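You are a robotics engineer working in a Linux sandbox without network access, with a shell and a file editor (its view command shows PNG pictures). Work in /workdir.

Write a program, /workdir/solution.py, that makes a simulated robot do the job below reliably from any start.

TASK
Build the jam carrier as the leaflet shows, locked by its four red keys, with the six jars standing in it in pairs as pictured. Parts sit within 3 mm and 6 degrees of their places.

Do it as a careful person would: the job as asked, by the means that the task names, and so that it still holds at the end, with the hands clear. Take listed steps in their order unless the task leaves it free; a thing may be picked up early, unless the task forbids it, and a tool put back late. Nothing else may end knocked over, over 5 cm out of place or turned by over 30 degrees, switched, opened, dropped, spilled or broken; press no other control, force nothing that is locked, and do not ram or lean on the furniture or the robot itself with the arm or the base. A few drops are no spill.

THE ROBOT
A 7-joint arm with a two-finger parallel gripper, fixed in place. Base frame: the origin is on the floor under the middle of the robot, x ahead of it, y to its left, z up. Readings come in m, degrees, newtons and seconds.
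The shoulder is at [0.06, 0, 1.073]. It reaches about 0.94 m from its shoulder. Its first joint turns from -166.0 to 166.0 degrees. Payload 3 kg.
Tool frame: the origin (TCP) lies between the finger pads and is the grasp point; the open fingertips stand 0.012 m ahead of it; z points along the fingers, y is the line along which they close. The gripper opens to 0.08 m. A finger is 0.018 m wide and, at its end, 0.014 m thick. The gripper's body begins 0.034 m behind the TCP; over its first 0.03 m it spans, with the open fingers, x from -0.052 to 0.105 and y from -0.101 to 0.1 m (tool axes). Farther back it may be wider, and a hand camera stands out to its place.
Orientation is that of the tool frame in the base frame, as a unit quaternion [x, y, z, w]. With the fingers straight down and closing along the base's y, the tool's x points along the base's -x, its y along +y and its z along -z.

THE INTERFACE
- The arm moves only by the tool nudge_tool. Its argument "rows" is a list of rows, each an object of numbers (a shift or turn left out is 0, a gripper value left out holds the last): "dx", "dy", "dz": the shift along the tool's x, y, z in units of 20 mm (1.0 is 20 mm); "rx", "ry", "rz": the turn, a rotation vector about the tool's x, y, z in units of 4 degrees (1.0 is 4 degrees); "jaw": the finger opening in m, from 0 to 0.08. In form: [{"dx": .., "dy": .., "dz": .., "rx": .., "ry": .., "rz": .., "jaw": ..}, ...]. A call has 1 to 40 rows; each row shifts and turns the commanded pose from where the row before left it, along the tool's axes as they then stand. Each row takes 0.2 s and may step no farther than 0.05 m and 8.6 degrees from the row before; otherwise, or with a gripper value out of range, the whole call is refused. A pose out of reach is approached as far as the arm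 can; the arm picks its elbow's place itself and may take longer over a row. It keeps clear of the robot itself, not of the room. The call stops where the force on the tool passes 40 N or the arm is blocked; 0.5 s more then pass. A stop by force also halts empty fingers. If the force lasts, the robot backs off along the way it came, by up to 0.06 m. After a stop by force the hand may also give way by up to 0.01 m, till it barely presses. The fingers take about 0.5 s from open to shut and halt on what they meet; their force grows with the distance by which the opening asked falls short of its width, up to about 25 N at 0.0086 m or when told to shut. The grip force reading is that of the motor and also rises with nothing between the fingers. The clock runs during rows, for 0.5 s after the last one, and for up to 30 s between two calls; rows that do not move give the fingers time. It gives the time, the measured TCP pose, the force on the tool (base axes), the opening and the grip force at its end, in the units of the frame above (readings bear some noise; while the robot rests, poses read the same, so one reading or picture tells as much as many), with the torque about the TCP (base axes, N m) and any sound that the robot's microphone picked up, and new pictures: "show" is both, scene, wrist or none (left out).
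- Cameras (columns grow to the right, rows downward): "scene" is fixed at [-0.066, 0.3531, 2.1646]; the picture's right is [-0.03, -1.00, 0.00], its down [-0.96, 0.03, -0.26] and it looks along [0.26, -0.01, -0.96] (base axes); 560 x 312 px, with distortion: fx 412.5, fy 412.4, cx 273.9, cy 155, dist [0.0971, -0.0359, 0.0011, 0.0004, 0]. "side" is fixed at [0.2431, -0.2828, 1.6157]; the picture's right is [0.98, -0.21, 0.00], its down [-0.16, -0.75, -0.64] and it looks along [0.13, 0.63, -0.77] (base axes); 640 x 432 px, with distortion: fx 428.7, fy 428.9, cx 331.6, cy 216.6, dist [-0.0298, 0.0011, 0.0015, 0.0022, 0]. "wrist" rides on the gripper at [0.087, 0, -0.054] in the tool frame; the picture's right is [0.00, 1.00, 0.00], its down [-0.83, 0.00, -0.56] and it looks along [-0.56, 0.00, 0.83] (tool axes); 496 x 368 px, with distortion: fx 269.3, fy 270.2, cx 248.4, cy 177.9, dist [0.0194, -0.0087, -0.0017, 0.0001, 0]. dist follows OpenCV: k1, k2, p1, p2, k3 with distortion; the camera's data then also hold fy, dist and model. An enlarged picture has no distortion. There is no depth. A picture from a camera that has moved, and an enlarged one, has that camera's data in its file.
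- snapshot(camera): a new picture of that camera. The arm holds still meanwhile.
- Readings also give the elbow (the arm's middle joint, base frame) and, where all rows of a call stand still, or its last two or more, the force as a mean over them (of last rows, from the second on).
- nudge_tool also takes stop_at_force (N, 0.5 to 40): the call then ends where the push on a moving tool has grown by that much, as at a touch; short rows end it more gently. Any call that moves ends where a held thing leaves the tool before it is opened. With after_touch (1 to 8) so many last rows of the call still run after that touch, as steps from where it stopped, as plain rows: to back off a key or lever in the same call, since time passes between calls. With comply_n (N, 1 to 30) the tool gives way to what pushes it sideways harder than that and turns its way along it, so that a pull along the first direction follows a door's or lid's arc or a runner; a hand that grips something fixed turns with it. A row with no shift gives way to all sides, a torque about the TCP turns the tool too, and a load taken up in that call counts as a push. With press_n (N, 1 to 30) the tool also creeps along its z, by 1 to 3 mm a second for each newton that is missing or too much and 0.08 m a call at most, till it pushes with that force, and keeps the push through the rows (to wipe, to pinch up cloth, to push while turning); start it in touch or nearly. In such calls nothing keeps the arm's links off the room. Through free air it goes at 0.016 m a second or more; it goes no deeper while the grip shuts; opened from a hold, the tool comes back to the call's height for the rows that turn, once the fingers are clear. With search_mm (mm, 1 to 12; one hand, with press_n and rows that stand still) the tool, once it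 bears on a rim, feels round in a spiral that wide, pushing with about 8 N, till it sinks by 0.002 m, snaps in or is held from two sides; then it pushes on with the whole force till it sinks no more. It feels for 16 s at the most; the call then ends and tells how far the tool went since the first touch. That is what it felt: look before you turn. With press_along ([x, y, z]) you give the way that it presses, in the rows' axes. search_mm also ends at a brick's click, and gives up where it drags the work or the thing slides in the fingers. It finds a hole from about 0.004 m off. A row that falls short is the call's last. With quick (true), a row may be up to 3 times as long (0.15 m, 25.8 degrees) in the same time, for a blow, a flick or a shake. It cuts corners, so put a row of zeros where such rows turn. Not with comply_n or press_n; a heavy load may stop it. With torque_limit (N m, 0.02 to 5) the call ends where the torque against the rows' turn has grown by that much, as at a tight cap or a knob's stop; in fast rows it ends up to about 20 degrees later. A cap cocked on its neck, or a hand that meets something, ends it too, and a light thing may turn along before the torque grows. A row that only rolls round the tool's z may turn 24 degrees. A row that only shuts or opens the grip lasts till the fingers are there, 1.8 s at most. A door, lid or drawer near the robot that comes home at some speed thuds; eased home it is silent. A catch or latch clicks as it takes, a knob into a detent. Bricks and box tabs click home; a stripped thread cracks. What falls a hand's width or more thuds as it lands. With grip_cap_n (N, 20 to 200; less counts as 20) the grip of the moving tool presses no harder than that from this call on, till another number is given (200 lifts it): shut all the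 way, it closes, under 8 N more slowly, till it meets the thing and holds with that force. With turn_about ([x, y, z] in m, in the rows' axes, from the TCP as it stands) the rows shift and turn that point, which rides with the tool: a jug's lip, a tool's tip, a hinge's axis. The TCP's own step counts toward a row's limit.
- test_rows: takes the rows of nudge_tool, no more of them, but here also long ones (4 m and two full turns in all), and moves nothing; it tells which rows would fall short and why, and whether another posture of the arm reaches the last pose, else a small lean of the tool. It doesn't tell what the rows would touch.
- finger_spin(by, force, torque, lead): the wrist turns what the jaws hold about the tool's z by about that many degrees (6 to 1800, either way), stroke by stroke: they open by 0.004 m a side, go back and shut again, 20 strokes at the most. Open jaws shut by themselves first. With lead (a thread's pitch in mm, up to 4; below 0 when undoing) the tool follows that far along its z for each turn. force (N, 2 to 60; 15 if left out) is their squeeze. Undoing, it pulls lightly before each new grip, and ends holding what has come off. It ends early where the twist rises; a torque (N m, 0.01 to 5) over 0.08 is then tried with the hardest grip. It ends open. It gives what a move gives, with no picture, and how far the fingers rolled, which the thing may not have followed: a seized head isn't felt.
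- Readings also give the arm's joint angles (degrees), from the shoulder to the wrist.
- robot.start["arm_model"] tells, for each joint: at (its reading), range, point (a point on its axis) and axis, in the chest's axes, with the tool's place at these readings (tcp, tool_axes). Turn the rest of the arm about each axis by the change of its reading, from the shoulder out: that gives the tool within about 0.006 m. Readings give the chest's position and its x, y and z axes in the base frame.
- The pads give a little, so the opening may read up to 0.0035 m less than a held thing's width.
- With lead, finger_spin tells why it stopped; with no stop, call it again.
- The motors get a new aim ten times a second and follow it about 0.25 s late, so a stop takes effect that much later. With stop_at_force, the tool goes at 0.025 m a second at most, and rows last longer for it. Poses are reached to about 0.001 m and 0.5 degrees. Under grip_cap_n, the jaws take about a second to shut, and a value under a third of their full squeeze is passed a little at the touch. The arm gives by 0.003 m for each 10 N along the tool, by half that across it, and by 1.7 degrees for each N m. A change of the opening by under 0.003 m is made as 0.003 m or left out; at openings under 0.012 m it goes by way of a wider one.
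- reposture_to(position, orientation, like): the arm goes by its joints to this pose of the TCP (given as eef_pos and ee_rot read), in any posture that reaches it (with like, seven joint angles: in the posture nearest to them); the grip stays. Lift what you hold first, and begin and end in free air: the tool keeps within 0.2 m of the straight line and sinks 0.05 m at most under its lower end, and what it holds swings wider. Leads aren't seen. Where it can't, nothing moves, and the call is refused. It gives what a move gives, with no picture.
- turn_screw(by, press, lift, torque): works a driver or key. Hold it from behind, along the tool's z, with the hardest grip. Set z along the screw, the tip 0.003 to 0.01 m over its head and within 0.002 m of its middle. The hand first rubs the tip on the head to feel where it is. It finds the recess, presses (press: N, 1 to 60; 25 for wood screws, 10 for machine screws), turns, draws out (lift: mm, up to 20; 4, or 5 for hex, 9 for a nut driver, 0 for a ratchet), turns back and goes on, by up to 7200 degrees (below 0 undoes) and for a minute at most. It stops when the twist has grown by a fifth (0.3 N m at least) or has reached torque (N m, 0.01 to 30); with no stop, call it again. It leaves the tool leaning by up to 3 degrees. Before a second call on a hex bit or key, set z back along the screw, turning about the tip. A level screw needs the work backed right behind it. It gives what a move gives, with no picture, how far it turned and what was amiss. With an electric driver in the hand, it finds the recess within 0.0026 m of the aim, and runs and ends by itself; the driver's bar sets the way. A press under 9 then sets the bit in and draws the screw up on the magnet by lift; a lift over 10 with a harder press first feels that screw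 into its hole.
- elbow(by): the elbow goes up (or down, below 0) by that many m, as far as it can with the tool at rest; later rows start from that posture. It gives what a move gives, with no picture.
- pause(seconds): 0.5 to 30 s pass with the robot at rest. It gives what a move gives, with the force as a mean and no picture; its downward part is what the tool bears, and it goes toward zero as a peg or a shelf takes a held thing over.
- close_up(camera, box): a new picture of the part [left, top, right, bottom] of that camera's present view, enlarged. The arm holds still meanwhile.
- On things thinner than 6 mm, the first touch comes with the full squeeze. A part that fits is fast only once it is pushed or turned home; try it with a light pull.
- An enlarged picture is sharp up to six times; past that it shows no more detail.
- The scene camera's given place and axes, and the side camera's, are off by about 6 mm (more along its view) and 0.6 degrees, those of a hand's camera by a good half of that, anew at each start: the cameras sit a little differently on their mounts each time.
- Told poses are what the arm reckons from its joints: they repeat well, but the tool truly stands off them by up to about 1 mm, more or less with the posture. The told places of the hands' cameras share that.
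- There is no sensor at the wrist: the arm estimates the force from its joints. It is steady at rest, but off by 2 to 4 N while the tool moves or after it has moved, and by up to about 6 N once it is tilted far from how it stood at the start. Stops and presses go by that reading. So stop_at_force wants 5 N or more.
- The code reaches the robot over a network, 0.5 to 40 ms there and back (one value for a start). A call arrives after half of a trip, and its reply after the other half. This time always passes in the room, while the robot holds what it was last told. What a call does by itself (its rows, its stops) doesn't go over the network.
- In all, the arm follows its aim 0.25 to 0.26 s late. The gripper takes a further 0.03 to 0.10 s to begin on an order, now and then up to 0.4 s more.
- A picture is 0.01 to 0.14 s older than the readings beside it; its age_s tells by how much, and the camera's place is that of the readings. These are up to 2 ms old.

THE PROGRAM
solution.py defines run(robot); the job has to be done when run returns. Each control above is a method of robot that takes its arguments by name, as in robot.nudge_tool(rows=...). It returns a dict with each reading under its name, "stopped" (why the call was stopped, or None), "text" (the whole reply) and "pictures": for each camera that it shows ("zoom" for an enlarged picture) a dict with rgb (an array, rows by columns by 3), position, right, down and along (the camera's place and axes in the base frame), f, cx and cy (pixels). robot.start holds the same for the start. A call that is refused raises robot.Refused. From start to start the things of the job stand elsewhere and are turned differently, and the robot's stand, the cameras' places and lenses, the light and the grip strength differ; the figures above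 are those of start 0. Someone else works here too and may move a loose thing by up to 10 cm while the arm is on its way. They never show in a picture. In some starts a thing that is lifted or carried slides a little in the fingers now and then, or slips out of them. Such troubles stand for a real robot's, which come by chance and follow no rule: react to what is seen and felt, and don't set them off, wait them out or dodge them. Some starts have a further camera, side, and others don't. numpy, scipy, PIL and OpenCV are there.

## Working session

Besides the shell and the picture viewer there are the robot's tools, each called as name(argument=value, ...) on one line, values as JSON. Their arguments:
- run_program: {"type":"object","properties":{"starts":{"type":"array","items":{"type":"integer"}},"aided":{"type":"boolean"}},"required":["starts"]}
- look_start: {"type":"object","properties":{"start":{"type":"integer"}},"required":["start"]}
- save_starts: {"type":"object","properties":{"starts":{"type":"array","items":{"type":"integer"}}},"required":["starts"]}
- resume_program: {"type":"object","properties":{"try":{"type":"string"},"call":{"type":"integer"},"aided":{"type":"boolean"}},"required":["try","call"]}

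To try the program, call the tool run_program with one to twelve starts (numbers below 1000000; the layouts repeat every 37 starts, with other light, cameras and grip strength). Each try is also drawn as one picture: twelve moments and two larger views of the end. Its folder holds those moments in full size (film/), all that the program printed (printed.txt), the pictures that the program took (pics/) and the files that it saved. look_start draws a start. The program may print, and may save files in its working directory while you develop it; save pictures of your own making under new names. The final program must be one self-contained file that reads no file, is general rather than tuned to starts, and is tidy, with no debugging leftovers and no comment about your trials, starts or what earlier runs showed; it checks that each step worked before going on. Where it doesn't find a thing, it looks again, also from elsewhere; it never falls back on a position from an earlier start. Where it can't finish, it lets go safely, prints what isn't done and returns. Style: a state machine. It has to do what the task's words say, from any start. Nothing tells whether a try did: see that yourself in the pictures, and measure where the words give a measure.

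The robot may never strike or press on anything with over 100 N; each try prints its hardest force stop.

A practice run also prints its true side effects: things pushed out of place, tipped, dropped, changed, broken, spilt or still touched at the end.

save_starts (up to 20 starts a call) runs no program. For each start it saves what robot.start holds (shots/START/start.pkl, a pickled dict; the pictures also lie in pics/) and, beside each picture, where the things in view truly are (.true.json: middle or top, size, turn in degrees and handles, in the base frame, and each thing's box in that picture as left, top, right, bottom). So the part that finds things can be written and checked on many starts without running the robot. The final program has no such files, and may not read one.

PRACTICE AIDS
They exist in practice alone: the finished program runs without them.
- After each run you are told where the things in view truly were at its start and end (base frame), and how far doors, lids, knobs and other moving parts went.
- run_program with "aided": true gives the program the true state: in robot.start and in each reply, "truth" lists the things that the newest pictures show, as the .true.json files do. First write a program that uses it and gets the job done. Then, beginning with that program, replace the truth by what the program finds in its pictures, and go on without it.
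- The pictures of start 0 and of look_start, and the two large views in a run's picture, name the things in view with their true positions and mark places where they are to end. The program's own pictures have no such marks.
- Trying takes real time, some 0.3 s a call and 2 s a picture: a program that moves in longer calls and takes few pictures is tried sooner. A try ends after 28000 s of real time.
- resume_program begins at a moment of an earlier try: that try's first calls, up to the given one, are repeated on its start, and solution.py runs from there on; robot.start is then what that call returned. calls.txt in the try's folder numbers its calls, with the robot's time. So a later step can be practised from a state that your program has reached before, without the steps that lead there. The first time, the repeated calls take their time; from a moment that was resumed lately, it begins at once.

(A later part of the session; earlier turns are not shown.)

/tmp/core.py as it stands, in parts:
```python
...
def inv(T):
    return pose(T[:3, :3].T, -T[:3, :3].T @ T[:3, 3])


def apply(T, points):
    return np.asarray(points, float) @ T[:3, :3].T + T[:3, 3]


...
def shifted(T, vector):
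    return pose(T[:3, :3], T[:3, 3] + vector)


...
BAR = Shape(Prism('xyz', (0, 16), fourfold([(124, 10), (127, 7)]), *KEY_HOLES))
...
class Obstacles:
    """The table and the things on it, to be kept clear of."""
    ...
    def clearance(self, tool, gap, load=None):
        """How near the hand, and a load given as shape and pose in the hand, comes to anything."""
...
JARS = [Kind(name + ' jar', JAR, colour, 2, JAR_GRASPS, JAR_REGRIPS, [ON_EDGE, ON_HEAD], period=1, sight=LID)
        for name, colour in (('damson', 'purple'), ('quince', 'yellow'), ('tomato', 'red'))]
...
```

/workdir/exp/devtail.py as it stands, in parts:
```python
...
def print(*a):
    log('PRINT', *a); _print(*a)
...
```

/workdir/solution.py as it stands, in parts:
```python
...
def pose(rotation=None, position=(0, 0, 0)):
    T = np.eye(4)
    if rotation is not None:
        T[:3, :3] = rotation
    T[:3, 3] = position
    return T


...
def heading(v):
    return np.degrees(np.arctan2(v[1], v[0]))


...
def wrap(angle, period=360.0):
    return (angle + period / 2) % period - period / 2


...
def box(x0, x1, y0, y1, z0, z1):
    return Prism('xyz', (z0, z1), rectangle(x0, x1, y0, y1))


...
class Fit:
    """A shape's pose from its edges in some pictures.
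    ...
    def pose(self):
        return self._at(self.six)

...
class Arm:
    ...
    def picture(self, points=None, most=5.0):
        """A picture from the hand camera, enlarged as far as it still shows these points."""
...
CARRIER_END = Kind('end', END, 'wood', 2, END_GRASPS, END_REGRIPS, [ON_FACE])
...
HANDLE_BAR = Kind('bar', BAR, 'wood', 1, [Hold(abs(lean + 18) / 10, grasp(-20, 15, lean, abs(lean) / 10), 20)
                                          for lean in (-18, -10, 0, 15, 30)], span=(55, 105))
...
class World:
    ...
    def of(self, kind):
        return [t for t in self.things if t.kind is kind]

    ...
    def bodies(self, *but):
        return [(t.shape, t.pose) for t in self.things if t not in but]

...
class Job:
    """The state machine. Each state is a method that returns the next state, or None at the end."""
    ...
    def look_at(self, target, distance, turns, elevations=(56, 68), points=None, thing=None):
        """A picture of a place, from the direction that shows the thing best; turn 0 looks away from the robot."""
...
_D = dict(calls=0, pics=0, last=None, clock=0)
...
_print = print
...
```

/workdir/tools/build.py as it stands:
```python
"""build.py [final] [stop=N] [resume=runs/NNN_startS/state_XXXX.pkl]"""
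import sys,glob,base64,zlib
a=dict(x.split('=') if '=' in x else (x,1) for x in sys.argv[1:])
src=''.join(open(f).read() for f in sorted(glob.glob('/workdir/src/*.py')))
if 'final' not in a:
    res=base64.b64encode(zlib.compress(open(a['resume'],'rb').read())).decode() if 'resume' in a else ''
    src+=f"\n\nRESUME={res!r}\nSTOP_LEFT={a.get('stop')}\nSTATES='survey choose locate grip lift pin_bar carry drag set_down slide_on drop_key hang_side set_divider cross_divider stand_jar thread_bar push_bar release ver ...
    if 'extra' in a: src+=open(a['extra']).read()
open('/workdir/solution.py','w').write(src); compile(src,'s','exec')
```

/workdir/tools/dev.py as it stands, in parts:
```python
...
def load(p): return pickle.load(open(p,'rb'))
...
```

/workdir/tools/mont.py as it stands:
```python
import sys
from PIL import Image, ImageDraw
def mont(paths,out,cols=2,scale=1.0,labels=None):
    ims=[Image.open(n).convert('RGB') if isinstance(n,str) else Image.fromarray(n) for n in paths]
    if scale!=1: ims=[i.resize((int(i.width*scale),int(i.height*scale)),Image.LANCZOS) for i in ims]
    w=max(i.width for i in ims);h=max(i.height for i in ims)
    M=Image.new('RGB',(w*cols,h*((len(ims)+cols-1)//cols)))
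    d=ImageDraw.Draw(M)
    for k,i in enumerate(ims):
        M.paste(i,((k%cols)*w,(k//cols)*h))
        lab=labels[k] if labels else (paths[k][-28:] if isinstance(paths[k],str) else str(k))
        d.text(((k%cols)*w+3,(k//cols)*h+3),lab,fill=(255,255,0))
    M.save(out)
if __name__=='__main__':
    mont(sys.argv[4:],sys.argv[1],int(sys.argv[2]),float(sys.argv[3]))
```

View /workdir/pics/m.png

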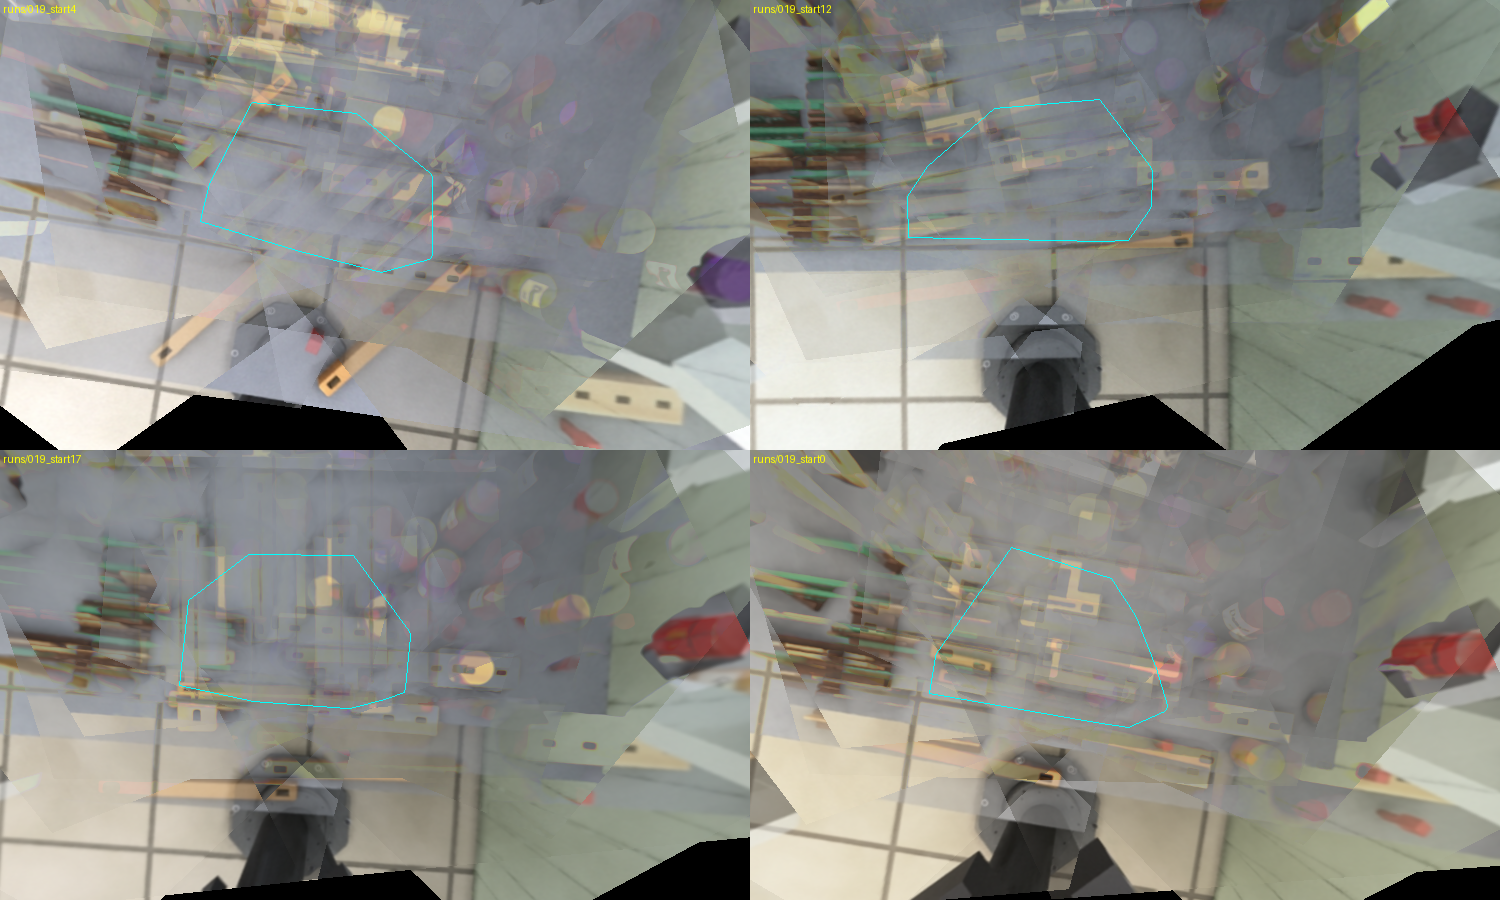

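```bash
cd /workdir && awk '/== locate long/{f=1} f' runs/019_start4/log.txt | sed 's/ cpu [0-9]* mb [0-9]*//; s/; the commanded pose.*//; s/the force on the tool changed.*/F/' | grep -v -E "== (lift|release|verify|grip)|fit sight" | cut -c1-150 | head -88
```

```text
== locate long divider call 465 t 663.2 q [8. 22. 7. 106. 4. 48. -52.]
move grip True err [-0.3 -0. 0.2] ang 0.30 F [-0.8 -1.1 0.] gap 17.7
== carry long divider call 475 t 675.7 q [54. 29. 29. 113. -20. 43. -35.]
fit see_held LONG [153] six [0.6 -0.1 -2.5 -0.2 -0.4 0.] sup 0.94 n 163
STOP reposture_to the held thing left the tool
TROUBLE the arm was stopped on its way: the held thing left the tool
== recover long divider call 478 t 678.4 q [48. 20. 30. 110. -12. 54. -27.]
move back_off True err [4.8 0.8 -1.2] ang 0.43 F [0.2 -0.2 -0.5] gap 9.9
== search long divider call 481 t 682.2 q [47. 18. 31. 108. -10. 57. -29.]
fit measure LONG [154, 155] six [0. 0. 0. 0. 0. 0.] sup 0.00 n 0
fit measure LONG [154, 155] six [0. 0. 0. 0. 0. 0.] sup 0.00 n 0
fit measure LONG [154, 155] six [0. 0. 0. 0. 0. 0.] sup 0.00 n 0
FOUND long divider [154, 155] (array([231.3, 593.5, 764.2]), 'up', array([-0., -1., 0.]))
FOUND long divider [156, 157] None
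== choose left 13 call 492 t 705.2 q [63. 3. 2. 133. 9. 38. -57.]
== locate long divider call 492 t 705.2 q [63. 3. 2. 133. 9. 38. -57.]
move grip True err [0.2 -0.2 -0.1] ang 0.31 F [-2.2 -1.2 1.1] gap 56.1
== carry long divider call 502 t 716.5 q [79. 31. -3. 103. -5. 54. -32.]
fit see_held LONG [161] six [-0.1 -0. -0.1 0. -0.2 -0.1] sup 0.89 n 193
== slot_in long divider call 507 t 725.5 q [137. 24. -45. 132. -114. 51. -199.]
fit see_held LONG [162] six [-0.1 -0. 0.1 -0. 0. -0.] sup 0.86 n 195
fit see_held LONG [163] six [-0. 0. 0. -0. 0.1 -0.] sup 0.81 n 194
move go True err [0.1 -0.4 2.1] ang 0.27 F [-2.5 0.7 4.2] gap 40.9
move go True err [-0.1 -0. -0.7] ang 0.12 F [-1.7 1.2 1.8] gap 40.9
STOP nudge_tool stopped in row 4: F
move push False err [-0. 0.2 2.9] ang 0.12 F [-3.4 1.9 1.6] gap 40.9
fit see_held LONG [164] six [-0.3 -0. -0.3 -0. -0.1 -0.1] sup 0.73 n 150
expect 3.4 of 5.0 [0. 0.5 3.3 -0.1 0.2 0.1]
== choose left 13 call 519 t 740.2 q [124. 18. -31. 134. -115. 57. -202.]
== locate long divider call 519 t 740.2 q [124. 18. -31. 134. -115. 57. -202.]
move follow False err [16.9 -58. -48.2] ang 0.33 F [-2.8 1.5 1.] gap 18.0
TROUBLE the arm was stopped on its way: None call 520 pic 165
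== recover long divider call 520 t 744.0 q [34. -43. 61. 158. -100. 28. -208.]
move back_off False err [0.5 -0.2 -24.7] ang 0.15 F [-2.4 0.6 1.8] gap 18.0
== choose left 13 call 522 t 745.5 q [34. -43. 61. 158. -99. 29. -209.]
== locate long divider call 522 t 745.5 q [34. -43. 61. 158. -99. 29. -209.]
move grip True err [-0.2 0.8 0.2] ang 0.41 F [-2.5 0.4 0.4] gap 18.0
== carry long divider call 535 t 760.3 q [53. 14. 16. 129. 88. 46. -134.]
fit see_held LONG [169] six [0.7 -0. 0. -0. -0.6 0.1] sup 0.86 n 159
== slot_in long divider call 540 t 766.5 q [88. 36. -1. 93. -21. 74. -34.]
fit see_held LONG [170] six [0.3 0.1 -0.5 0. 0. 0.] sup 0.96 n 162
fit see_held LONG [171] six [0.2 0. -0.1 0. -0.3 -0.] sup 0.96 n 163
move go True err [0.1 -0.7 2.9] ang 0.20 F [-1.5 2.8 8.9] gap 4.0
move go True err [0.6 -2.1 8.2] ang 0.34 F [-2.7 2.4 18.8] gap 4.0
STOP nudge_tool stopped in row 3: F
move push False err [0.8 -1.2 16.8] ang 0.20 F [-1.7 0.1 -0.5] gap 4.0
fit see_held LONG [172] six [1.2 -0.1 -1.7 -0.1 0. -0.] sup 0.96 n 167
expect 19.0 of 5.0 [0.7 -1.1 18.9 0.1 -0. -0.2]
TROUBLE the long divider does not go in call 548 pic 172
== recover long divider call 548 t 777.3 q [87. 45. -0. 91. -22. 68. -31.]
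move back_off True err [-0.3 0.3 0.3] ang 0.00 F [-1.4 0.2 -1.1] gap 4.0
== carry long divider call 550 t 780.3 q [86. 36. 1. 92. -22. 77. -33.]
fit see_held LONG [173] six [0.2 0. -0.3 -0.1 -0.5 -0.1] sup 0.95 n 170
== slot_in long divider call 552 t 781.1 q [86. 37. 1. 93. -22. 75. -33.]
fit see_held LONG [174] six [-0. 0. 0. 0. 0.1 -0.] sup 0.95 n 172
fit see_held LONG [175] six [-0. -0. -0. 0. 0.1 0.] sup 0.97 n 168
move go True err [-0. 0.4 2.2] ang 0.40 F [-2.7 0.2 4.] gap 4.0
move go True err [1.2 -1.7 7.7] ang 0.31 F [-3.2 2.8 15.4] gap 4.0
STOP nudge_tool stopped in row 3: F
move push False err [0.8 -1.2 17.] ang 0.30 F [-0.9 -1.5 1.] gap 4.0
fit see_held LONG [176] six [0.3 0. -0.4 0. -0.2 0.] sup 0.98 n 168
expect 17.9 of 5.0 [1. -1.1 17.3 -0.1 -0.4 -0.2]
TROUBLE the long divider does not go in call 560 pic 176
== recover long divider call 560 t 791.9 q [86. 46. 0. 91. -23. 68. -30.]
move back_off True err [-0.1 0.9 0.2] ang 0.15 F [-2.2 -1. -1.5] gap 4.0
== carry long divider call 562 t 794.8 q [86. 36. 2. 92. -22. 77. -33.]
fit see_held LONG [177] six [-0. -0. -0. 0. -0.6 0.] sup 0.95 n 170
== slot_in long divider call 564 t 795.6 q [86. 37. 2. 92. -23. 76. -32.]
fit see_held LONG [178] six [0.3 0.1 -0.3 -0. 0.4 -0.] sup 0.95 n 171
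fit see_held LONG [179] six [0. -0. 0.1 0. 0. -0.] sup 0.96 n 171
move go True err [0.2 -0.2 2.9] ang 0.07 F [-3.6 0.9 4.3] gap 4.0
move go True err [0.8 -2. 8.3] ang 0.28 F [-6.4 3.1 16.4] gap 4.0
STOP nudge_tool stopped in row 3: F
move push False err [1.2 -1.3 17.5] ang 0.28 F [-3.1 -0.6 1.] gap 4.0
fit see_held LONG [180] six [-0. -0. -0.2 -0. -0.2 0.] sup 0.97 n 171
expect 18.1 of 5.0 [1.4 -1.6 17.5 -0.4 -0.2 0.1]
TROUBLE the long divider does not go in call 572 pic 180
== recover long divider call 572 t 806.4 q [86. 46. 1. 91. -24. 68. -30.]
move back_off True err [-0.7 1.2 -0.2] ang 0.25 F [-1.6 -0.6 -1.2] gap 4.0
== put_away long divider call 574 t 809.3 q [85. 36. 2. 91. -22. 78. -33.]
== carry long divider call 574 t 809.3 q [85. 36. 2. 91. -22. 78. -33.]
fit see_held LONG [181] six [-0. -0. 0.1 0. -0.4 0.] sup 0.94 n 169
== slot_in long divider call 576 t 810.3 q [85. 38. 2. 92. -23. 76. -32.]
fit see_held LONG [182] six [-0. 0. -0. -0. -0.1 -0.] sup 0.96 n 171
fit see_held LONG [183] six [-0. -0. -0. -0. 0. -0.] sup 0.95 n 174
move go True err [-0.5 0.5 0.] ang 0.23 F [-1.1 2.1 1.6] gap 4.0
move go True err [0.2 0.2 0.5] ang 0.11 F [-2.8 -1.2 -0.3] gap 4.0
STOP nudge_tool stopped in row 4: F
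```

```bash
cd /workdir && OMP_NUM_THREADS=1 python tools/show.py runs/019_start4 154r 163r 164r 171r 172r 184r c3; awk '/== locate bar call [6-9]/{f=1} f' runs/019_start4/log.txt | sed 's/ cpu [0-9]* mb [0-9]*//; s/; the commanded pose.*//; s/the force on the tool changed.*/F/' | grep -v -E "== (lift|release|verify|grip|choose)|fit sight" | cut -c1-150 | awk '/== thread_bar/{g=1} g' | head -84
```

```text
== thread_bar bar call 849 t 1163.1 q [97. 12. -26. 119. -15. 54. 106.]
fit see_held BAR [274] six [0. 0. -0.2 0.1 -0. -0.] sup 0.73 n 165
fit see_carrier group [274] six [-1.9 -0.3 -0.8 0. -0.1 -0.2] sup 0.77 n 72
fit see_held BAR [275] six [-0. 0. 0. 0.1 0. -0.] sup 0.77 n 165
fit see_carrier group [275] six [1.6 0.2 0.2 -0. -0.1 -0.] sup 0.79 n 88
move go True err [-0.4 -0.3 -0.3] ang 0.29 F [-0.3 -1. 0.2] gap 19.5 part-seat [133.7 -0.4 -0.4 -0.2 -0.1 0.2]
move go True err [-0.3 -0.1 1.2] ang 0.24 F [-1. 2.3 -0.1] gap 19.5 part-seat [124.7 -0.2 1.1 -0.2 -0.1 0.1]
move push True err [-0.7 -0.3 0.5] ang 0.28 F [-0.7 -0.4 -1.3] gap 19.5 part-seat [109.3 -0.3 0.6 -0. 0.3 0.1]
fit see_held BAR [276] six [-0.1 0. 0.1 0.1 0.5 0.] sup 0.74 n 159
fit see_carrier group [276] six [-0.3 -0. 0.1 0. -0. 0.1] sup 0.82 n 95
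expect 1.6 of 5.0 [-0.5 -0.5 0.6 0. -0.3 -0.1]
move push True err [0.6 -0.3 0.1] ang 0.21 F [0.8 -0.3 -3.2] gap 19.5 part-seat [-1.4 -0.2 0.1 0.2 -0. -0.]
expect 0.7 of 4.0 [0.6 -0.2 0.1 0.2 -0. -0.]
fit see_carrier group [278, 279, 277] six [0.1 -0.1 -0.5 0.1 -0.4 0.] sup 0.66 n 947
fit measure BAR [278, 279, 277] six [-2. 0.4 -1.6 0.9 1.4 -0.2] sup 0.76 n 388
RESULT bar True [2. -0.4 -1.6 -0.9 -1.4 -0.2] sup 0.76 n 388
== locate bar call 867 t 1190.3 q [61. -3. -16. 122. -1. 61. -45.]
move grip True err [0.7 0.2 -0.3] ang 0.19 F [-0.8 -1.8 2.] gap 34.1
== push_bar bar call 875 t 1199.5 q [63. 26. -21. 114. 16. 42. 58.]
move go True err [0. 0.2 -1.] ang 0.19 F [0.7 -0.6 -0.8] gap 19.5 part-seat [90.1 0.1 -0.8 0.1 -0.1 -0.1]
move go True err [-0. -0.1 0.1] ang 0.18 F [-3.2 -1. -0.9] gap 19.5 part-seat [46. -0.2 0.3 -0. -0.1 -0.1]
fit see_held BAR [283] six [-0.8 0.1 0.3 -0. -0.6 0.1] sup 0.83 n 146
fit see_carrier group [283] six [-0.3 -0.6 0.6 0. -0.1 0.2] sup 0.87 n 145
move go True err [-0.4 0.1 -0.7] ang 0.33 F [-0.4 0.9 0.3] gap 19.5 part-seat [38.5 -0. -1. 0.1 0.3 -0.2]
move go True err [-0.4 -0.1 -0.5] ang 0.11 F [0.5 0.9 0.8] gap 19.5 part-seat [29.6 -0.3 -0.5 -0.1 -0. -0.1]
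move push True err [-0.8 -0.4 -0.6] ang 0.21 F [-1.5 -0.1 2.1] gap 19.5 part-seat [-4.3 -0.5 -0.8 0.1 0.2 -0.1]
expect 1.5 of 4.0 [-0.8 -0.5 -0.8 0.1 0.2 -0.1]
move go True err [-1.2 -0. -0.8] ang 0.29 F [-1.8 0.4 0.9] gap 19.5 part-seat [0.7 -0.1 -1.1 0.1 0.3 -0.1]
move go True err [-0.8 0.1 -0.5] ang 0.29 F [-0.1 1.4 0.5] gap 19.5 part-seat [-2. 0.1 -0.8 0.1 0.3 -0.1]
move go True err [-1. -0.2 -0.8] ang 0.29 F [-0.2 0.1 0.2] gap 19.5 part-seat [-1.1 -0.3 -1.1 0.1 0.3 -0.1]
fit see_carrier group [285, 286, 284] six [0.6 0.5 0.1 -0.1 -0.2 0.] sup 0.67 n 806
fit measure BAR [285, 286, 284] six [-0.1 1. -1.5 0.4 -0. -0.1] sup 0.80 n 356
RESULT bar True [0.1 -1. -1.5 -0.4 0. -0.1] sup 0.80 n 356
== locate key call 893 t 1225.6 q [54. 2. -18. 116. 1. 62. -46.]
move grip True err [-0.4 0.3 -0.3] ang 0.14 F [-1.6 0.4 -0.5] gap 30.1
== carry key call 903 t 1235.8 q [36. 32. -29. 109. 22. 43. -47.]
fit see_held KEY [290] six [-1.2 0. 0.7 -0. -0.7 0.1] sup 0.85 n 101
STOP reposture_to the held thing left the tool
SOUND ['heard: thud']
TROUBLE the arm was stopped on its way: the held thing left the tool
== recover key call 905 t 1237.0 q [35. 32. -26. 108. 21. 44. -51.]
move back_off True err [-1.4 1.8 -0.1] ang 0.51 F [-1.5 0.8 0.1] gap 21.1
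== search key call 908 t 1240.7 q [37. 23. -29. 106. 15. 54. -46.]
fit measure KEY [291, 292, 293] six [0. 0. 0. 0. 0. 0.] sup 0.00 n 0
fit measure KEY [291, 292, 293] six [0. 0. 0. 0. 0. 0.] sup 0.00 n 0
fit measure KEY [291, 292, 293] six [0. 0. 0. 0. 0. 0.] sup 0.00 n 0
FOUND key [291, 292, 293] (array([728.4, 122.6, 748.]), 'up', array([0., 1., -0.]))
FOUND key [294, 295] (array([726.8, 123.1, 749.1]), 'up', array([0., 1., -0.]))
== locate key call 919 t 1256.8 q [-4. 24. 9. 115. 3. 35. -48.]
move grip True err [-1.2 0.1 0.1] ang 0.30 F [0.4 -0.2 1.5] gap 29.8
== carry key call 929 t 1268.6 q [-14. 57. 29. 68. -3. 80. -132.]
fit see_held KEY [299] six [-0.7 -0.1 -1.2 0. 0. -0.] sup 0.86 n 66
== set_down key call 932 t 1272.2 q [25. 59. -2. 64. -51. 91. -51.]
fit see_held KEY [300] six [2.2 0.1 -1.1 -0. -0.5 0.] sup 0.91 n 80
move set_down True err [-0.2 0.3 -0.1] ang 0.09 F [-2.7 -1.4 -1.1] gap 15.2
== locate key call 939 t 1278.9 q [26. 61. -3. 62. -50. 92. -51.]
move grip True err [0.1 0.4 -0.4] ang 0.33 F [-0.1 0.9 0.1] gap 30.1
== carry key call 949 t 1290.5 q [-17. 46. 34. 88. -29. 56. -154.]
fit see_held KEY [305] six [-1.3 -0.2 -1.3 0.2 2.3 0.1] sup 0.90 n 109
== pin_bar key call 952 t 1294.2 q [34. 26. -2. 93. 3. 63. -125.]
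fit see_held KEY [306] six [-0.4 0.1 -0.2 0. 1.6 0.] sup 0.88 n 76
fit see_carrier group [306] six [0.6 0.1 0.8 0.1 0.4 0.3] sup 0.76 n 299
fit pin_bar BAR [306] six [-11.4 -0.4 0. -0.1 0. 0.] sup 0.78 n 73
fit see_held KEY [307] six [-0.2 0. 0.1 0. 0.4 0.] sup 0.83 n 63
fit see_carrier group [307] six [0.9 0.1 0.5 0.3 0.3 -0.] sup 0.72 n 300
fit pin_bar BAR [307] six [-2.4 -0.8 -0.2 0.1 0. 0.2] sup 0.82 n 80
move go True err [-1.7 0. 1.7] ang 0.49 F [-7.1 -1.2 3.4] gap 16.1 part-seat [11.9 -0.2 21.1 -0.1 0.4 -0.2]
move go True err [-1.5 -0.5 4.2] ang 0.48 F [-4.1 -0.9 6.5] gap 16.1 part-seat [12.2 -0.8 17.1 -0.2 0.4 -0.1]
move push True err [-1.4 -0.7 7.5] ang 0.59 F [-4.1 0.3 11.6] gap 16.1 part-seat [12.2 -1. 16.9 -0.3 0.5 -0.1]
expect 7.8 of 3.0 [-1.7 -0.9 7.5 -0.3 0.5 -0.1]
TROUBLE the key does not go in call 959 pic 307
== recover key call 959 t 1306.0 q [33. 31. 0. 98. 4. 53. -124.]
move back_off True err [0.5 -0.2 -0.7] ang 0.41 F [-1.5 -0.7 1.9] gap 16.1 part-seat [12.7 -0.9 41.2 0.1 0.4 -0.1]
== carry key call 961 t 1308.9 q [33. 27. 1. 95. 3. 60. -123.]
fit see_held KEY [308] six [0.5 0.2 -0.4 -0. 1.4 0.] sup 0.81 n 108
== pin_bar key call 963 t 1309.8 q [31. 27. 1. 90. 4. 66. -125.]
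fit see_held KEY [309] six [0. -0. -0.1 0. 0.1 0.] sup 0.75 n 74
fit see_carrier group [309] six [-0.3 -0.3 1.8 0.3 -0.1 0.] sup 0.70 n 288
fit pin_bar BAR [309] six [-3. -0.1 0. 0. -0. 0.] sup 0.76 n 66
fit see_held KEY [310] six [-0.2 -0. 0.1 0. 0.1 0.] sup 0.71 n 63
fit see_carrier group [310] six [-0.2 0.2 1. 0.2 0. -0.] sup 0.73 n 308
fit pin_bar BAR [310] six [-0.3 -0. -0.2 0. 0. 0.2] sup 0.77 n 70
move go True err [-0.9 0.7 -1.7] ang 0.30 F [-7.9 0.5 3.4] gap 16.1 part-seat [16.1 0.2 17.4 0.1 0.3 0.1]
move go True err [-0.4 -0.2 4.4] ang 0.30 F [-4.6 2.8 13.9] gap 16.1 part-seat [16.6 -0.6 17. 0.1 0.3 0.1]
```

View /workdir/pics/m.png

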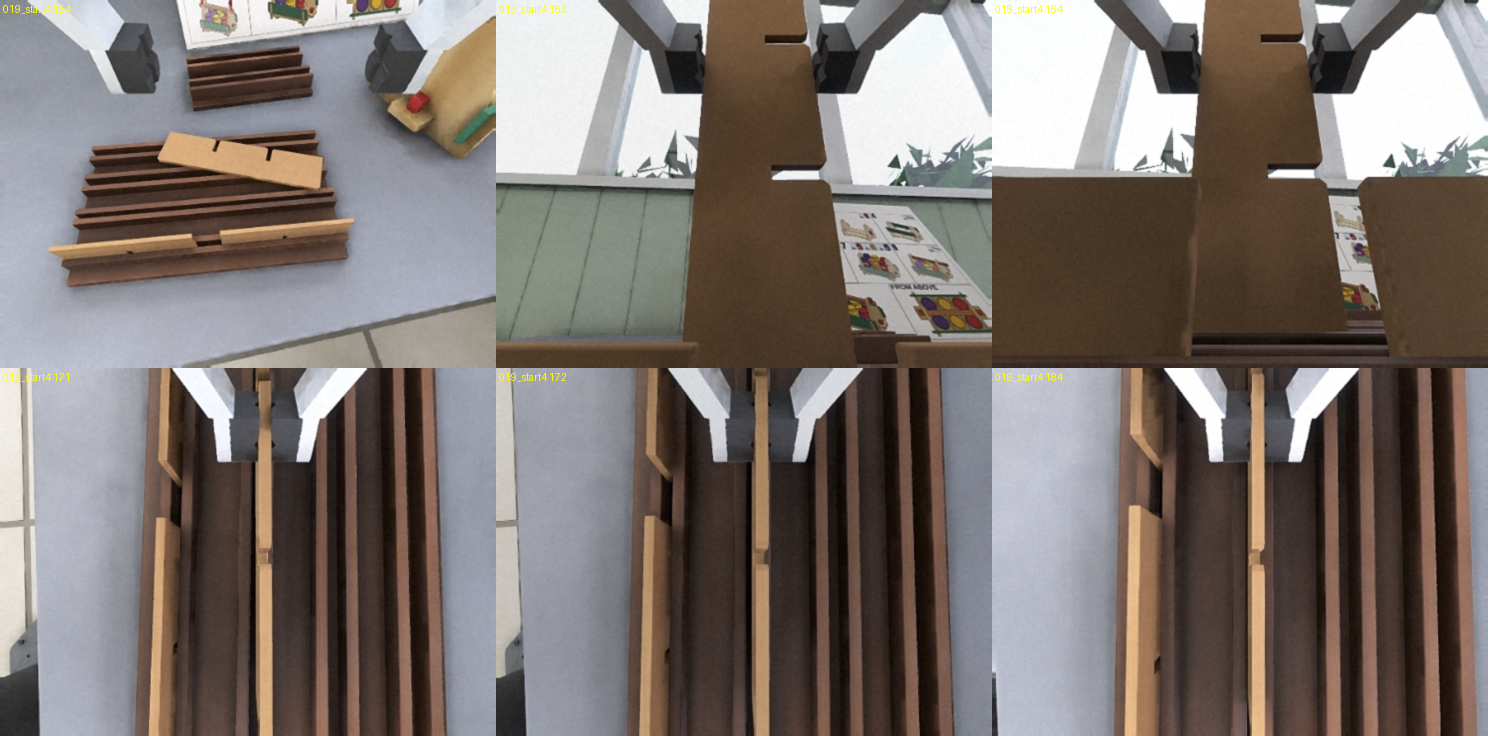

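```bash
cd /workdir && OMP_NUM_THREADS=1 python tools/show.py runs/019_start4 284r 285r 286r 306 307 309 c3
```

```text
(no output)
```

View /workdir/pics/m.png

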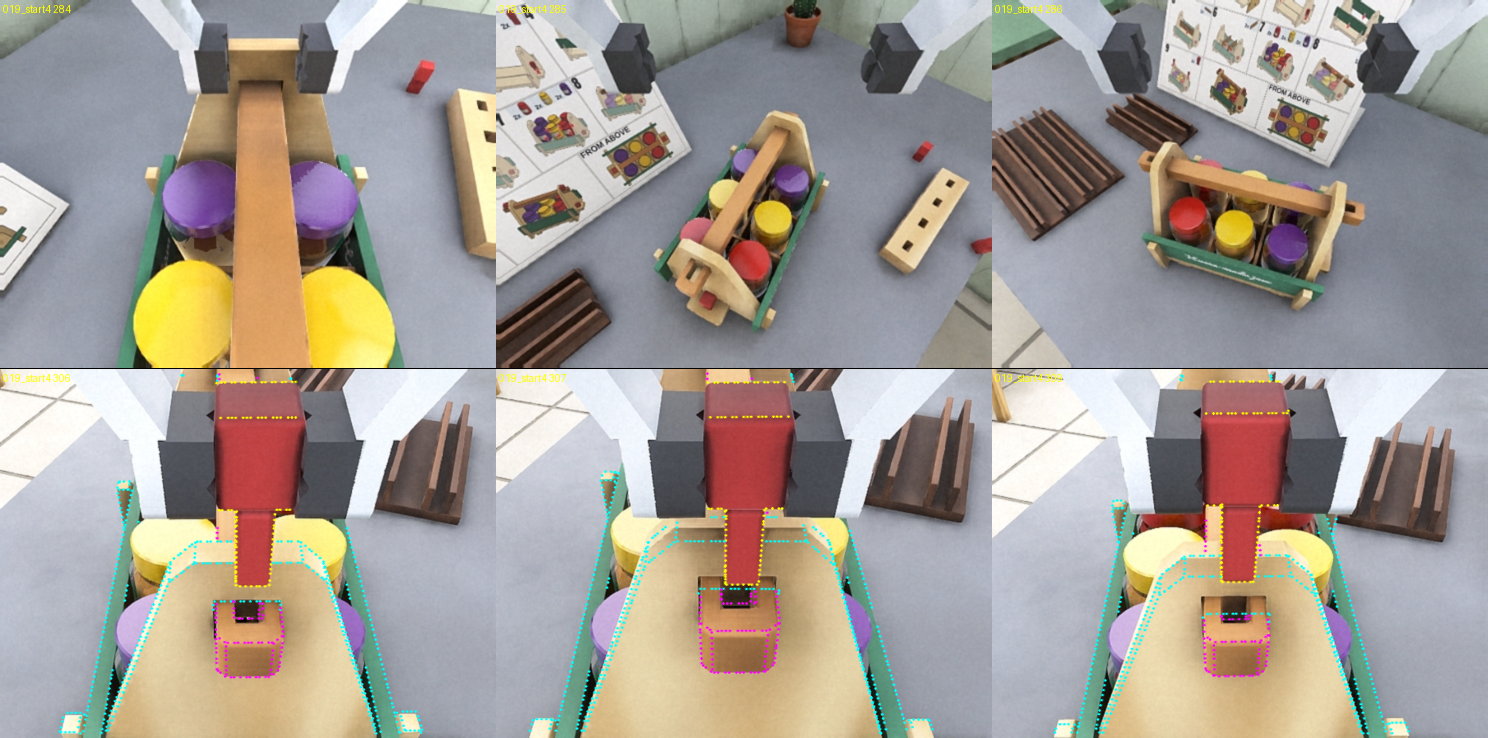

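```bash
cd /workdir && cat tools/st.py; cat > /tmp/d3.py <<'E'
import sys; sys.path.insert(0,'/workdir/tools')
from dev import *
from st import state
r='runs/019_start4'; st=load(r+'/state_0939.pkl')
kinds={v.name:v for v in list(vars(core).values())+JARS if isinstance(v,Kind)}
bar=[T for n,T,s in st['things'] if n=='bar'][0]; fl=[T for n,T,s in st['things'] if n=='floor'][0]
ob=Obstacles([(BAR,bar)],740)
for n in range(287,306):
    d=load(f'{r}/p{n:03d}.pkl'); T=d['tool']; print(n,apply(inv(fl),T[:3,3]),(inv(fl)@T)[:3,2],'clear',round(ob.clearance(T,d['gap']),1),[round(ob.clearance(shifted(T,k*(75*Z-T[:3,2]*(8,8,0))),d['gap']),1) for k in (.25,.5,.75,1)])
E
OMP_NUM_THREADS=1 python /tmp/d3.py
F() { sed 's/ cpu [0-9]* mb [0-9]*//; s/; the commanded pose.*//; s/the force on the tool changed.*/F/' | grep -v -E "== (lift|release|verify|grip|choose)|fit sight" | cut -c1-150; }
echo ---9; awk '/== push_bar/{f=1} f' runs/019_start9/log.txt | F | head -75
```

```text
"""offline: job from a saved state"""
import sys; sys.path.insert(0,'/workdir/tools')
from show import *
KN={v.name:v for v in list(vars(core).values())+JARS if isinstance(v,Kind)}
def state(path):
    d=load(path); w=World(d['table']); w.outline=d['outline']
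    for n,T,seat in d['things']:
        t=Thing(KN[n],T); t.seat=seat; w.things.append(t)
    w.floor=(w.of(CARRIER_FLOOR) or [None])[0]
    kin=Kinematics(d['start']); steps=leaflet_steps()
    return d,w,kin,Planner(w,kin),[steps[k] for k in d['left']]
287 [-278.86  210.43  134.29] [-0.   -0.01 -1.  ] clear 30.0 [30.0, 30.0, 30.0, 30.0]
288 [-278.86  210.43  134.29] [-0.   -0.01 -1.  ] clear 30.0 [30.0, 30.0, 30.0, 30.0]
289 [-279.31  209.17   66.99] [-0.01 -0.02 -1.  ] clear 30.0 [30.0, 30.0, 30.0, 30.0]
290 [-278.37  210.56  133.69] [-0.01 -0.01 -1.  ] clear 30.0 [30.0, 30.0, 30.0, 30.0]
291 [-169.12  181.79  244.73] [ 0.04  0.   -1.  ] clear 30.0 [30.0, 30.0, 30.0, 30.0]
292 [-247.99  288.11  245.67] [ 0.    0.03 -1.  ] clear 30.0 [30.0, 30.0, 30.0, 30.0]
293 [-269.15  189.82  266.21] [ 0.32  0.25 -0.91] clear 30.0 [30.0, 30.0, 30.0, 30.0]
294 [-236.05  168.06  155.44] [-0.14  0.01 -0.99] clear 30.0 [30.0, 30.0, 30.0, 30.0]
295 [-292.14  246.21  154.93] [-0.04 -0.13 -0.99] clear 30.0 [30.0, 30.0, 30.0, 30.0]
296 [-323.47  177.18  120.47] [ 0.48 -0.12 -0.87] clear 30.0 [30.0, 30.0, 30.0, 30.0]
297 [-323.47  177.18  120.47] [ 0.48 -0.12 -0.87] clear 30.0 [30.0, 30.0, 30.0, 30.0]
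298 [-322.13  176.33   51.27] [ 0.48 -0.13 -0.87] clear 30.0 [30.0, 30.0, 30.0, 30.0]
299 [-319.26  175.75  118.56] [ 0.48 -0.12 -0.87] clear 30.0 [30.0, 30.0, 30.0, 30.0]
300 [-330.01  162.54  136.06] [-0.37  0.78 -0.49] clear 30.0 [30.0, 30.0, 30.0, 30.0]
301 [-330.55  163.04   58.17] [-0.37  0.79 -0.49] clear 30.0 [30.0, 30.0, 30.0, 30.0]
302 [-337.83  169.25  133.51] [-0.    0.01 -1.  ] clear 30.0 [30.0, 30.0, 30.0, 30.0]
303 [-337.83  169.25  133.51] [-0.    0.01 -1.  ] clear 30.0 [30.0, 30.0, 30.0, 30.0]
304 [-336.69  171.17   66.31] [ 0.    0.01 -1.  ] clear 30.0 [30.0, 30.0, 30.0, 30.0]
305 [-335.51  171.35  132.5 ] [ 0.01  0.02 -1.  ] clear 30.0 [30.0, 30.0, 30.0, 30.0]
---9
== push_bar bar call 549 t 703.8 q [58. 32. -9. 102. 8. 46. 69.]
move go True err [-0.2 0.3 -0.8] ang 0.34 F [0.5 -1.4 0.8] gap 19.3 part-seat [89.8 -0.1 -0.9 0.1 0. -0.3]
move go True err [-0.5 0.6 0.1] ang 0.34 F [0. 1. -1.] gap 19.3 part-seat [45.5 0.2 0. -0. 0.1 -0.3]
fit see_held BAR [184] six [-0.2 -0. 0.8 0. 0. 0.1] sup 0.82 n 151
fit see_carrier group [184] six [-0.3 -0.2 -0.4 0. -0.1 -0.3] sup 0.82 n 169
move go True err [-0.6 -0.3 -0.3] ang 0.22 F [-0.3 0.1 -0.1] gap 19.3 part-seat [38.4 -0.5 -0.1 0. -0.2 -0.1]
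move go True err [-0.2 -0.3 -0.2] ang 0.18 F [-0.5 -0.4 0.1] gap 19.3 part-seat [29.8 -0.4 -0.2 0.1 -0. -0.1]
move push True err [-1.9 0.3 -0.1] ang 0.16 F [0.6 -2.1 1.2] gap 19.3 part-seat [-5.4 0.1 -0.1 -0. -0. -0.1]
expect 2.0 of 4.0 [-1.9 0.1 -0.1 -0. -0. -0.1]
move go True err [-1.4 0.3 0.1] ang 0.18 F [0.7 -0.4 1.6] gap 19.3 part-seat [0.6 0.2 0.1 0.1 -0. -0.1]
move go True err [-0.9 0.3 -0.1] ang 0.16 F [0.6 0.2 1.8] gap 19.3 part-seat [-2.1 0.1 -0.1 -0. -0. -0.1]
move go True err [-1. 0.1 -0.4] ang 0.17 F [0.4 0.1 1.5] gap 19.3 part-seat [-1.1 -0.1 -0.5 -0. 0.1 -0.1]
fit see_carrier group [186, 187, 185] six [0.1 -0.1 -0.2 -0.1 0. 0.1] sup 0.66 n 807
fit measure BAR [186, 187, 185] six [1.2 0.3 -1.4 -0. 0. -0.1] sup 0.73 n 343
RESULT bar True [-1.2 -0.3 -1.4 0. -0. -0.1] sup 0.73 n 343
== locate key call 567 t 729.9 q [44. 10. 0. 105. -0. 64. -45.]
move grip True err [-0.1 0.6 -0.4] ang 0.10 F [1.1 -0.6 1.5] gap 29.6
== carry key call 577 t 740.6 q [32. 8. -8. 142. 2. 30. -112.]
fit see_held KEY [191] six [-3.5 0.1 1. -0. 0.6 0.] sup 0.87 n 103
== pin_bar key call 579 t 743.2 q [39. 33. 0. 82. 1. 66. -118.]
fit see_held KEY [192] six [-0.5 -0.1 0.3 0. -0.1 -0.] sup 0.85 n 75
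fit see_carrier group [192] six [-0.2 -0.2 0.7 -0. -0.1 -0.1] sup 0.80 n 286
fit pin_bar BAR [192] six [-1.7 -0.3 0. 0. -0. -0.] sup 0.69 n 106
fit see_held KEY [193] six [-0.3 -0.1 -0. 0.1 0.6 0.] sup 0.86 n 81
fit see_carrier group [193] six [-0.3 0.4 0.6 0. 0. -0.] sup 0.81 n 255
fit pin_bar BAR [193] six [0. -0.1 -0.1 -0.1 0. 0.] sup 0.70 n 112
move go True err [-0.1 0. -0.6] ang 0.43 F [0.4 0.3 2.] gap 15.5 part-seat [0.1 0.3 18.8 0.1 0.4 0.]
move go True err [-1.2 0.4 -0.5] ang 0.43 F [-0.3 1.6 2.9] gap 15.5 part-seat [-1. 0.7 12.4 0.1 0.4 0.]
move push True err [-0.5 0.1 -0.4] ang 0.43 F [-1.5 1.7 3.1] gap 15.5 part-seat [-0.2 0.4 9. 0.1 0.4 0.]
expect 0.9 of 3.0 [-0.7 0.1 -0.5 0.1 0.4 0.]
move push True err [-0.8 0.4 0.5] ang 0.43 F [-1. 1.9 1.5] gap 15.5 part-seat [-1. 0.4 3.5 0.1 0.4 0.]
expect 1.3 of 2.5 [-1. 0.4 0.5 0.1 0.4 0.]
fit see_carrier group [195, 196, 194] six [0.1 0.3 1. -0. -0.4 0.2] sup 0.69 n 772
fit measure KEY [195, 196, 194] six [-3.6 0.5 -1.6 0.5 0.2 0.9] sup 0.67 n 117
RESULT key True [-3.6 0.5 -1.6 0.5 0.2 0.9] sup 0.67 n 117
== locate key call 596 t 767.0 q [47. 18. -13. 94. 4. 68. -48.]
move grip True err [-0.9 -0.2 0.] ang 0.23 F [0.5 1. -0.3] gap 29.8
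== carry key call 606 t 777.4 q [14. 32. -5. 103. 30. 80. -151.]
fit see_held KEY [200] six [-1.3 0.1 -0.8 -0. 0.1 0.] sup 0.71 n 114
== pin_bar key call 611 t 786.7 q [116. 32. -54. 106. -20. 54. 100.]
fit see_held KEY [201] six [0.5 -0.1 -0.8 0. 0.2 -0.] sup 0.88 n 81
fit see_carrier group [201] six [0.2 -0. 0.3 0.1 0.1 -0.1] sup 0.73 n 232
fit pin_bar BAR [201] six [7.7 -0.6 -0.3 0. -0.1 -0.1] sup 0.73 n 81
fit see_held KEY [202] six [-0.9 0. 0.8 0. -0.4 -0.] sup 0.84 n 93
fit see_carrier group [202] six [-0.3 -0.1 0.4 0. 0.1 0.] sup 0.80 n 183
fit pin_bar BAR [202] six [2. 0. -0.1 -0. -0. -0.] sup 0.81 n 74
move go True err [0.4 0.2 0.3] ang 0.06 F [2.9 0.9 3.5] gap 15.3 part-seat [-8.9 0.5 19.2 -0. 0. -0.1]
move go True err [1. 0.2 -1.2] ang 0.17 F [0.6 0.4 2.6] gap 15.3 part-seat [-8.3 0.6 11.2 -0.1 0. -0.2]
move push True err [0.6 0.3 -1.6] ang 0.17 F [0.2 1.4 3.1] gap 15.3 part-seat [-8.7 0.6 7.3 -0.1 0. -0.2]
expect 1.8 of 3.0 [0.6 0.3 -1.6 -0.1 0. -0.2]
move push True err [0.5 0.3 -1.6] ang 0.17 F [-0.5 1.2 2.1] gap 15.3 part-seat [0.5 0.3 1.4 -0.1 0. -0.2]
expect 1.7 of 2.5 [0.5 0.3 -1.6 -0.1 0. -0.2]
fit see_carrier group [204, 205, 203] six [1.8 -0. 0.1 0.1 -0.1 0.1] sup 0.69 n 768
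fit measure KEY [204, 205, 203] six [-1.1 -0.3 -1.6 0. 5. -0.4] sup 0.45 n 159
fit measure KEY [204, 205, 203] six [-1.3 -0.6 -1.6 -0.1 5.4 -2.3] sup 0.45 n 160
fit measure KEY [204, 205, 203] six [-2.3 -0.8 -16.5 -0.3 5.3 -3.7] sup 0.48 n 146
RESULT key True [1.1 0.3 -1.6 -0. -5. -0.4] sup 0.45 n 159
== inspect key call 629 t 808.3 q [56. 2. -1. 114. 0. 63. -17.]
fit see_carrier group [206, 207, 208, 209] six [-0.1 -0.4 0.1 -0. 0.1 0.] sup 0.65 n 1194
fit measure FLOOR [206, 207, 208, 209] six [-0.5 -0.2 -0.6 0.2 -0.2 0.1] sup 0.76 n 125
RESULT floor True [-0.5 -0.2 -0.6 0.2 -0.2 0.1] sup 0.76 n 125
fit measure SIDE [206, 207, 208, 209] six [-0.6 -0.1 0. -0.7 -0.2 0.] sup 0.70 n 231
RESULT side True [-0.6 -0.1 0. -0.7 -0.2 0.] sup 0.70 n 231
fit measure SIDE [206, 207, 208, 209] six [0. 0. 0.3 -0.4 -0.1 -0.1] sup 0.71 n 172
RESULT side True [-0. -0. 0.3 0.4 0.1 -0.1] sup 0.71 n 172
fit measure LONG [206, 207, 208, 209] six [-0.8 -0.2 0.3 0. 0.1 -0.] sup 0.49 n 57
fit measure LONG [206, 207, 208, 209] six [0.4 -0.1 -0.1 -0.1 0.3 0.2] sup 0.45 n 60
fit measure LONG [206, 207, 208, 209] six [-21.4 4.8 13.8 6.5 -1.1 -0.6] sup 0.27 n 116
RESULT long divider True [-0.8 -0.2 0.3 0. 0.1 -0.] sup 0.49 n 57
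fit measure SHORT [206, 207, 208, 209] six [0. 0. 0.1 -0.3 0.4 0.4] sup 0.63 n 33
RESULT short divider True [-0. 0. 0.1 -0.4 -0.3 0.4] sup 0.63 n 33
fit measure SHORT [206, 207, 208, 209] six [0. 0.7 0.2 1.8 0.2 -0.4] sup 0.62 n 42
RESULT short divider True [-0.7 0. 0.2 -0.2 1.8 -0.4] sup 0.62 n 42
fit measure END [206, 207, 208, 209] six [0.1 -0.1 0.6 0.1 0.1 0.1] sup 0.75 n 227
RESULT end True [-0.1 -0.1 0.6 0.1 -0.1 0.1] sup 0.75 n 227
```

```bash
cd /workdir && for s in 9 1 6 0; do echo "-- $s"; awk '/== inspect/{f=1} f' runs/019_start$s/log.txt | grep -E "RESULT (end|bar|key|floor)"; grep -E "fit pin_bar" runs/019_start$s/log.txt | cut -c1-70; done; ls runs/019_start9/state_05* runs/019_start4/state_08*; cat > exp/x_drift.py <<'E'

def _drift(self):
    w = self.world; middle = apply(w.floor.pose, (0, 0, 100))
    ahead = heading(middle - self.arm.kinematics.shoulder)
    turn = min((wrap(heading(w.floor.pose[:3, 0]) + s - ahead) for s in (90, -90)), key=abs)
    self.look_at(middle, 300, (turn,), (35, 42, 50, 62))
    parts = w.of(CARRIER_END) + w.of(HANDLE_BAR)
    for k in range(9):
        p = self.arm.picture(apply(w.floor.pose, box(-130, 130, -70, 70, 0, 165).corners))
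        out = []
        for t in parts:
            f = Fit(t.shape, t.pose, [p], (4, 4, 0.5, 3, 3, 1), None, w.bodies(t), 'wood'); t.pose = f.pose
            out.append(apply(inv(w.floor.pose) @ f.pose, (0, 0, 136 if t.kind is CARRIER_END else 0))[0])
        _print(k, _D['clock'], np.array(out))
        self.robot.pause(seconds=15)
Job.choose = _drift
E
python tools/build.py resume=runs/019_start9/state_0567.pkl extra=exp/x_drift.py && python -c "import runpy; runpy.run_path('solution.py')"
```

```text
-- 9
RESULT floor True [-0.5 -0.2 -0.6 0.2 -0.2 0.1] sup 0.76 n 125
RESULT end True [-0.1 -0.1 0.6 0.1 -0.1 0.1] sup 0.75 n 227
RESULT end True [0.8 0.5 -0. 0.1 1.4 0.2] sup 0.80 n 235
RESULT bar True [1.4 0.2 1.3 -0.3 -0.1 0.1] sup 0.56 n 392
RESULT key True [2.2 1. -0.8 0.2 2.1 -0.5] sup 0.60 n 62
RESULT key True [2.4 1.1 -1.5 0.8 -0.3 -0.8] sup 0.61 n 60
fit pin_bar BAR [192] six [-1.7 -0.3 0. 0. -0. -0.] sup 0.69 n 106
fit pin_bar BAR [193] six [0. -0.1 -0.1 -0.1 0. 0.] sup 0.70 n 112
fit pin_bar BAR [201] six [7.7 -0.6 -0.3 0. -0.1 -0.1] sup 0.73 n 81
fit pin_bar BAR [202] six [2. 0. -0.1 -0. -0. -0.] sup 0.81 n 74
-- 1
RESULT floor True [0.1 0. -0.3 0.1 0.2 0.1] sup 0.79 n 204
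RESULT end True [0.1 -0. -0. 0.1 -0.3 -0.2] sup 0.81 n 236
RESULT end True [-0.2 -0.2 0.1 0.1 0.2 -0.1] sup 0.82 n 236
RESULT bar True [0.8 -0.1 1.1 -0.2 -0. -0.1] sup 0.56 n 377
RESULT key True [0.9 0.3 -1.4 0.1 2. -0.8] sup 0.62 n 57
RESULT key True [1. -0.4 -1. -0.3 -1. 0.2] sup 0.66 n 57
fit pin_bar BAR [214] six [3. 0.3 -0.5 0. -0.1 -0.2] sup 0.82 n 83
fit pin_bar BAR [215] six [1.7 -0.1 -0. 0.1 0. -0.] sup 0.86 n 77
fit pin_bar BAR [223] six [-9.1 0. 0.1 0.1 0. 0.2] sup 0.73 n 90
fit pin_bar BAR [224] six [-0.3 0.2 0.3 0.1 -0.1 0.1] sup 0.75 n 90
-- 6
RESULT floor True [0.1 -0. -0.1 0. 0. -0.] sup 0.80 n 211
RESULT end True [-0.2 0.2 0.1 0.1 -0.5 0.1] sup 0.79 n 242
RESULT end True [-0. 0.3 0.3 0.1 0.3 -0.1] sup 0.83 n 240
RESULT bar True [3.1 -0.1 0.2 -0.7 -0.2 0.] sup 0.65 n 377
RESULT key True [0.2 -0.1 -1.2 -1.4 0.2 -0.4] sup 0.58 n 56
RESULT key True [-0.5 -0.4 -1.2 -0.3 1.8 -1.2] sup 0.60 n 57
fit pin_bar BAR [203] six [3.3 0.4 -0.1 0. 0. -0.1] sup 0.76 n 80
fit pin_bar BAR [207] six [-0.9 0.5 -0.2 0. -0. -0.2] sup 0.43 n 40
fit pin_bar BAR [208] six [-1.7 -0.7 2. 0.1 0.2 0.2] sup 0.63 n 98
fit pin_bar BAR [232] six [4.9 0.1 -0.2 0. -0. 0.1] sup 0.70 n 97
fit pin_bar BAR [233] six [-0.1 0.2 -0.5 -0.1 -0. -0.] sup 0.76 n 97
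fit pin_bar BAR [241] six [-6.4 0.4 -0.4 -0.1 0.1 -0.1] sup 0.68 n 96
fit pin_bar BAR [242] six [-1. 0.1 0. 0. -0. -0.] sup 0.80 n 94
-- 0
RESULT floor True [-0.8 0.1 -0. -0. -0.1 0.] sup 0.73 n 166
RESULT end True [-0. -0.1 0.4 -0.1 -0.1 -0.] sup 0.78 n 223
RESULT end True [0.9 -0.4 0.4 0.1 1.7 0.5] sup 0.75 n 243
RESULT bar True [-1.2 -0. 0.8 -0.4 -0.3 0.2] sup 0.58 n 399
RESULT key True [-0.2 -1.2 -1.3 0.1 -0.9 0.3] sup 0.66 n 59
RESULT key True [-0. 1.2 -0.8 -0.1 -0.6 -0.2] sup 0.68 n 50
fit pin_bar BAR [206] six [-0.6 0.4 -0.3 0. 0. 0.] sup 0.78 n 108
fit pin_bar BAR [207] six [-0.5 -0. -0.2 0. 0. -0.] sup 0.80 n 111
fit pin_bar BAR [229] six [7.2 0.1 -0.5 -0. -0.1 -0.] sup 0.77 n 88
fit pin_bar BAR [230] six [1. 0.2 -0.1 -0. 0. -0.] sup 0.83 n 93
runs/019_start4/state_0808.pkl
runs/019_start4/state_0834.pkl
runs/019_start4/state_0867.pkl
runs/019_start4/state_0893.pkl
runs/019_start9/state_0508.pkl
runs/019_start9/state_0541.pkl
runs/019_start9/state_0567.pkl
runs/019_start9/state_0596.pkl
```

```bash
cd /workdir && python tools/build.py resume=runs/019_start9/state_0596.pkl extra=exp/x_drift.py && python -c "import runpy; runpy.run_path('solution.py')"; OMP_NUM_THREADS=1 python tools/show.py runs/019_start9 194r 195 196 201 202 203r c3
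```

```text
(no output)
```

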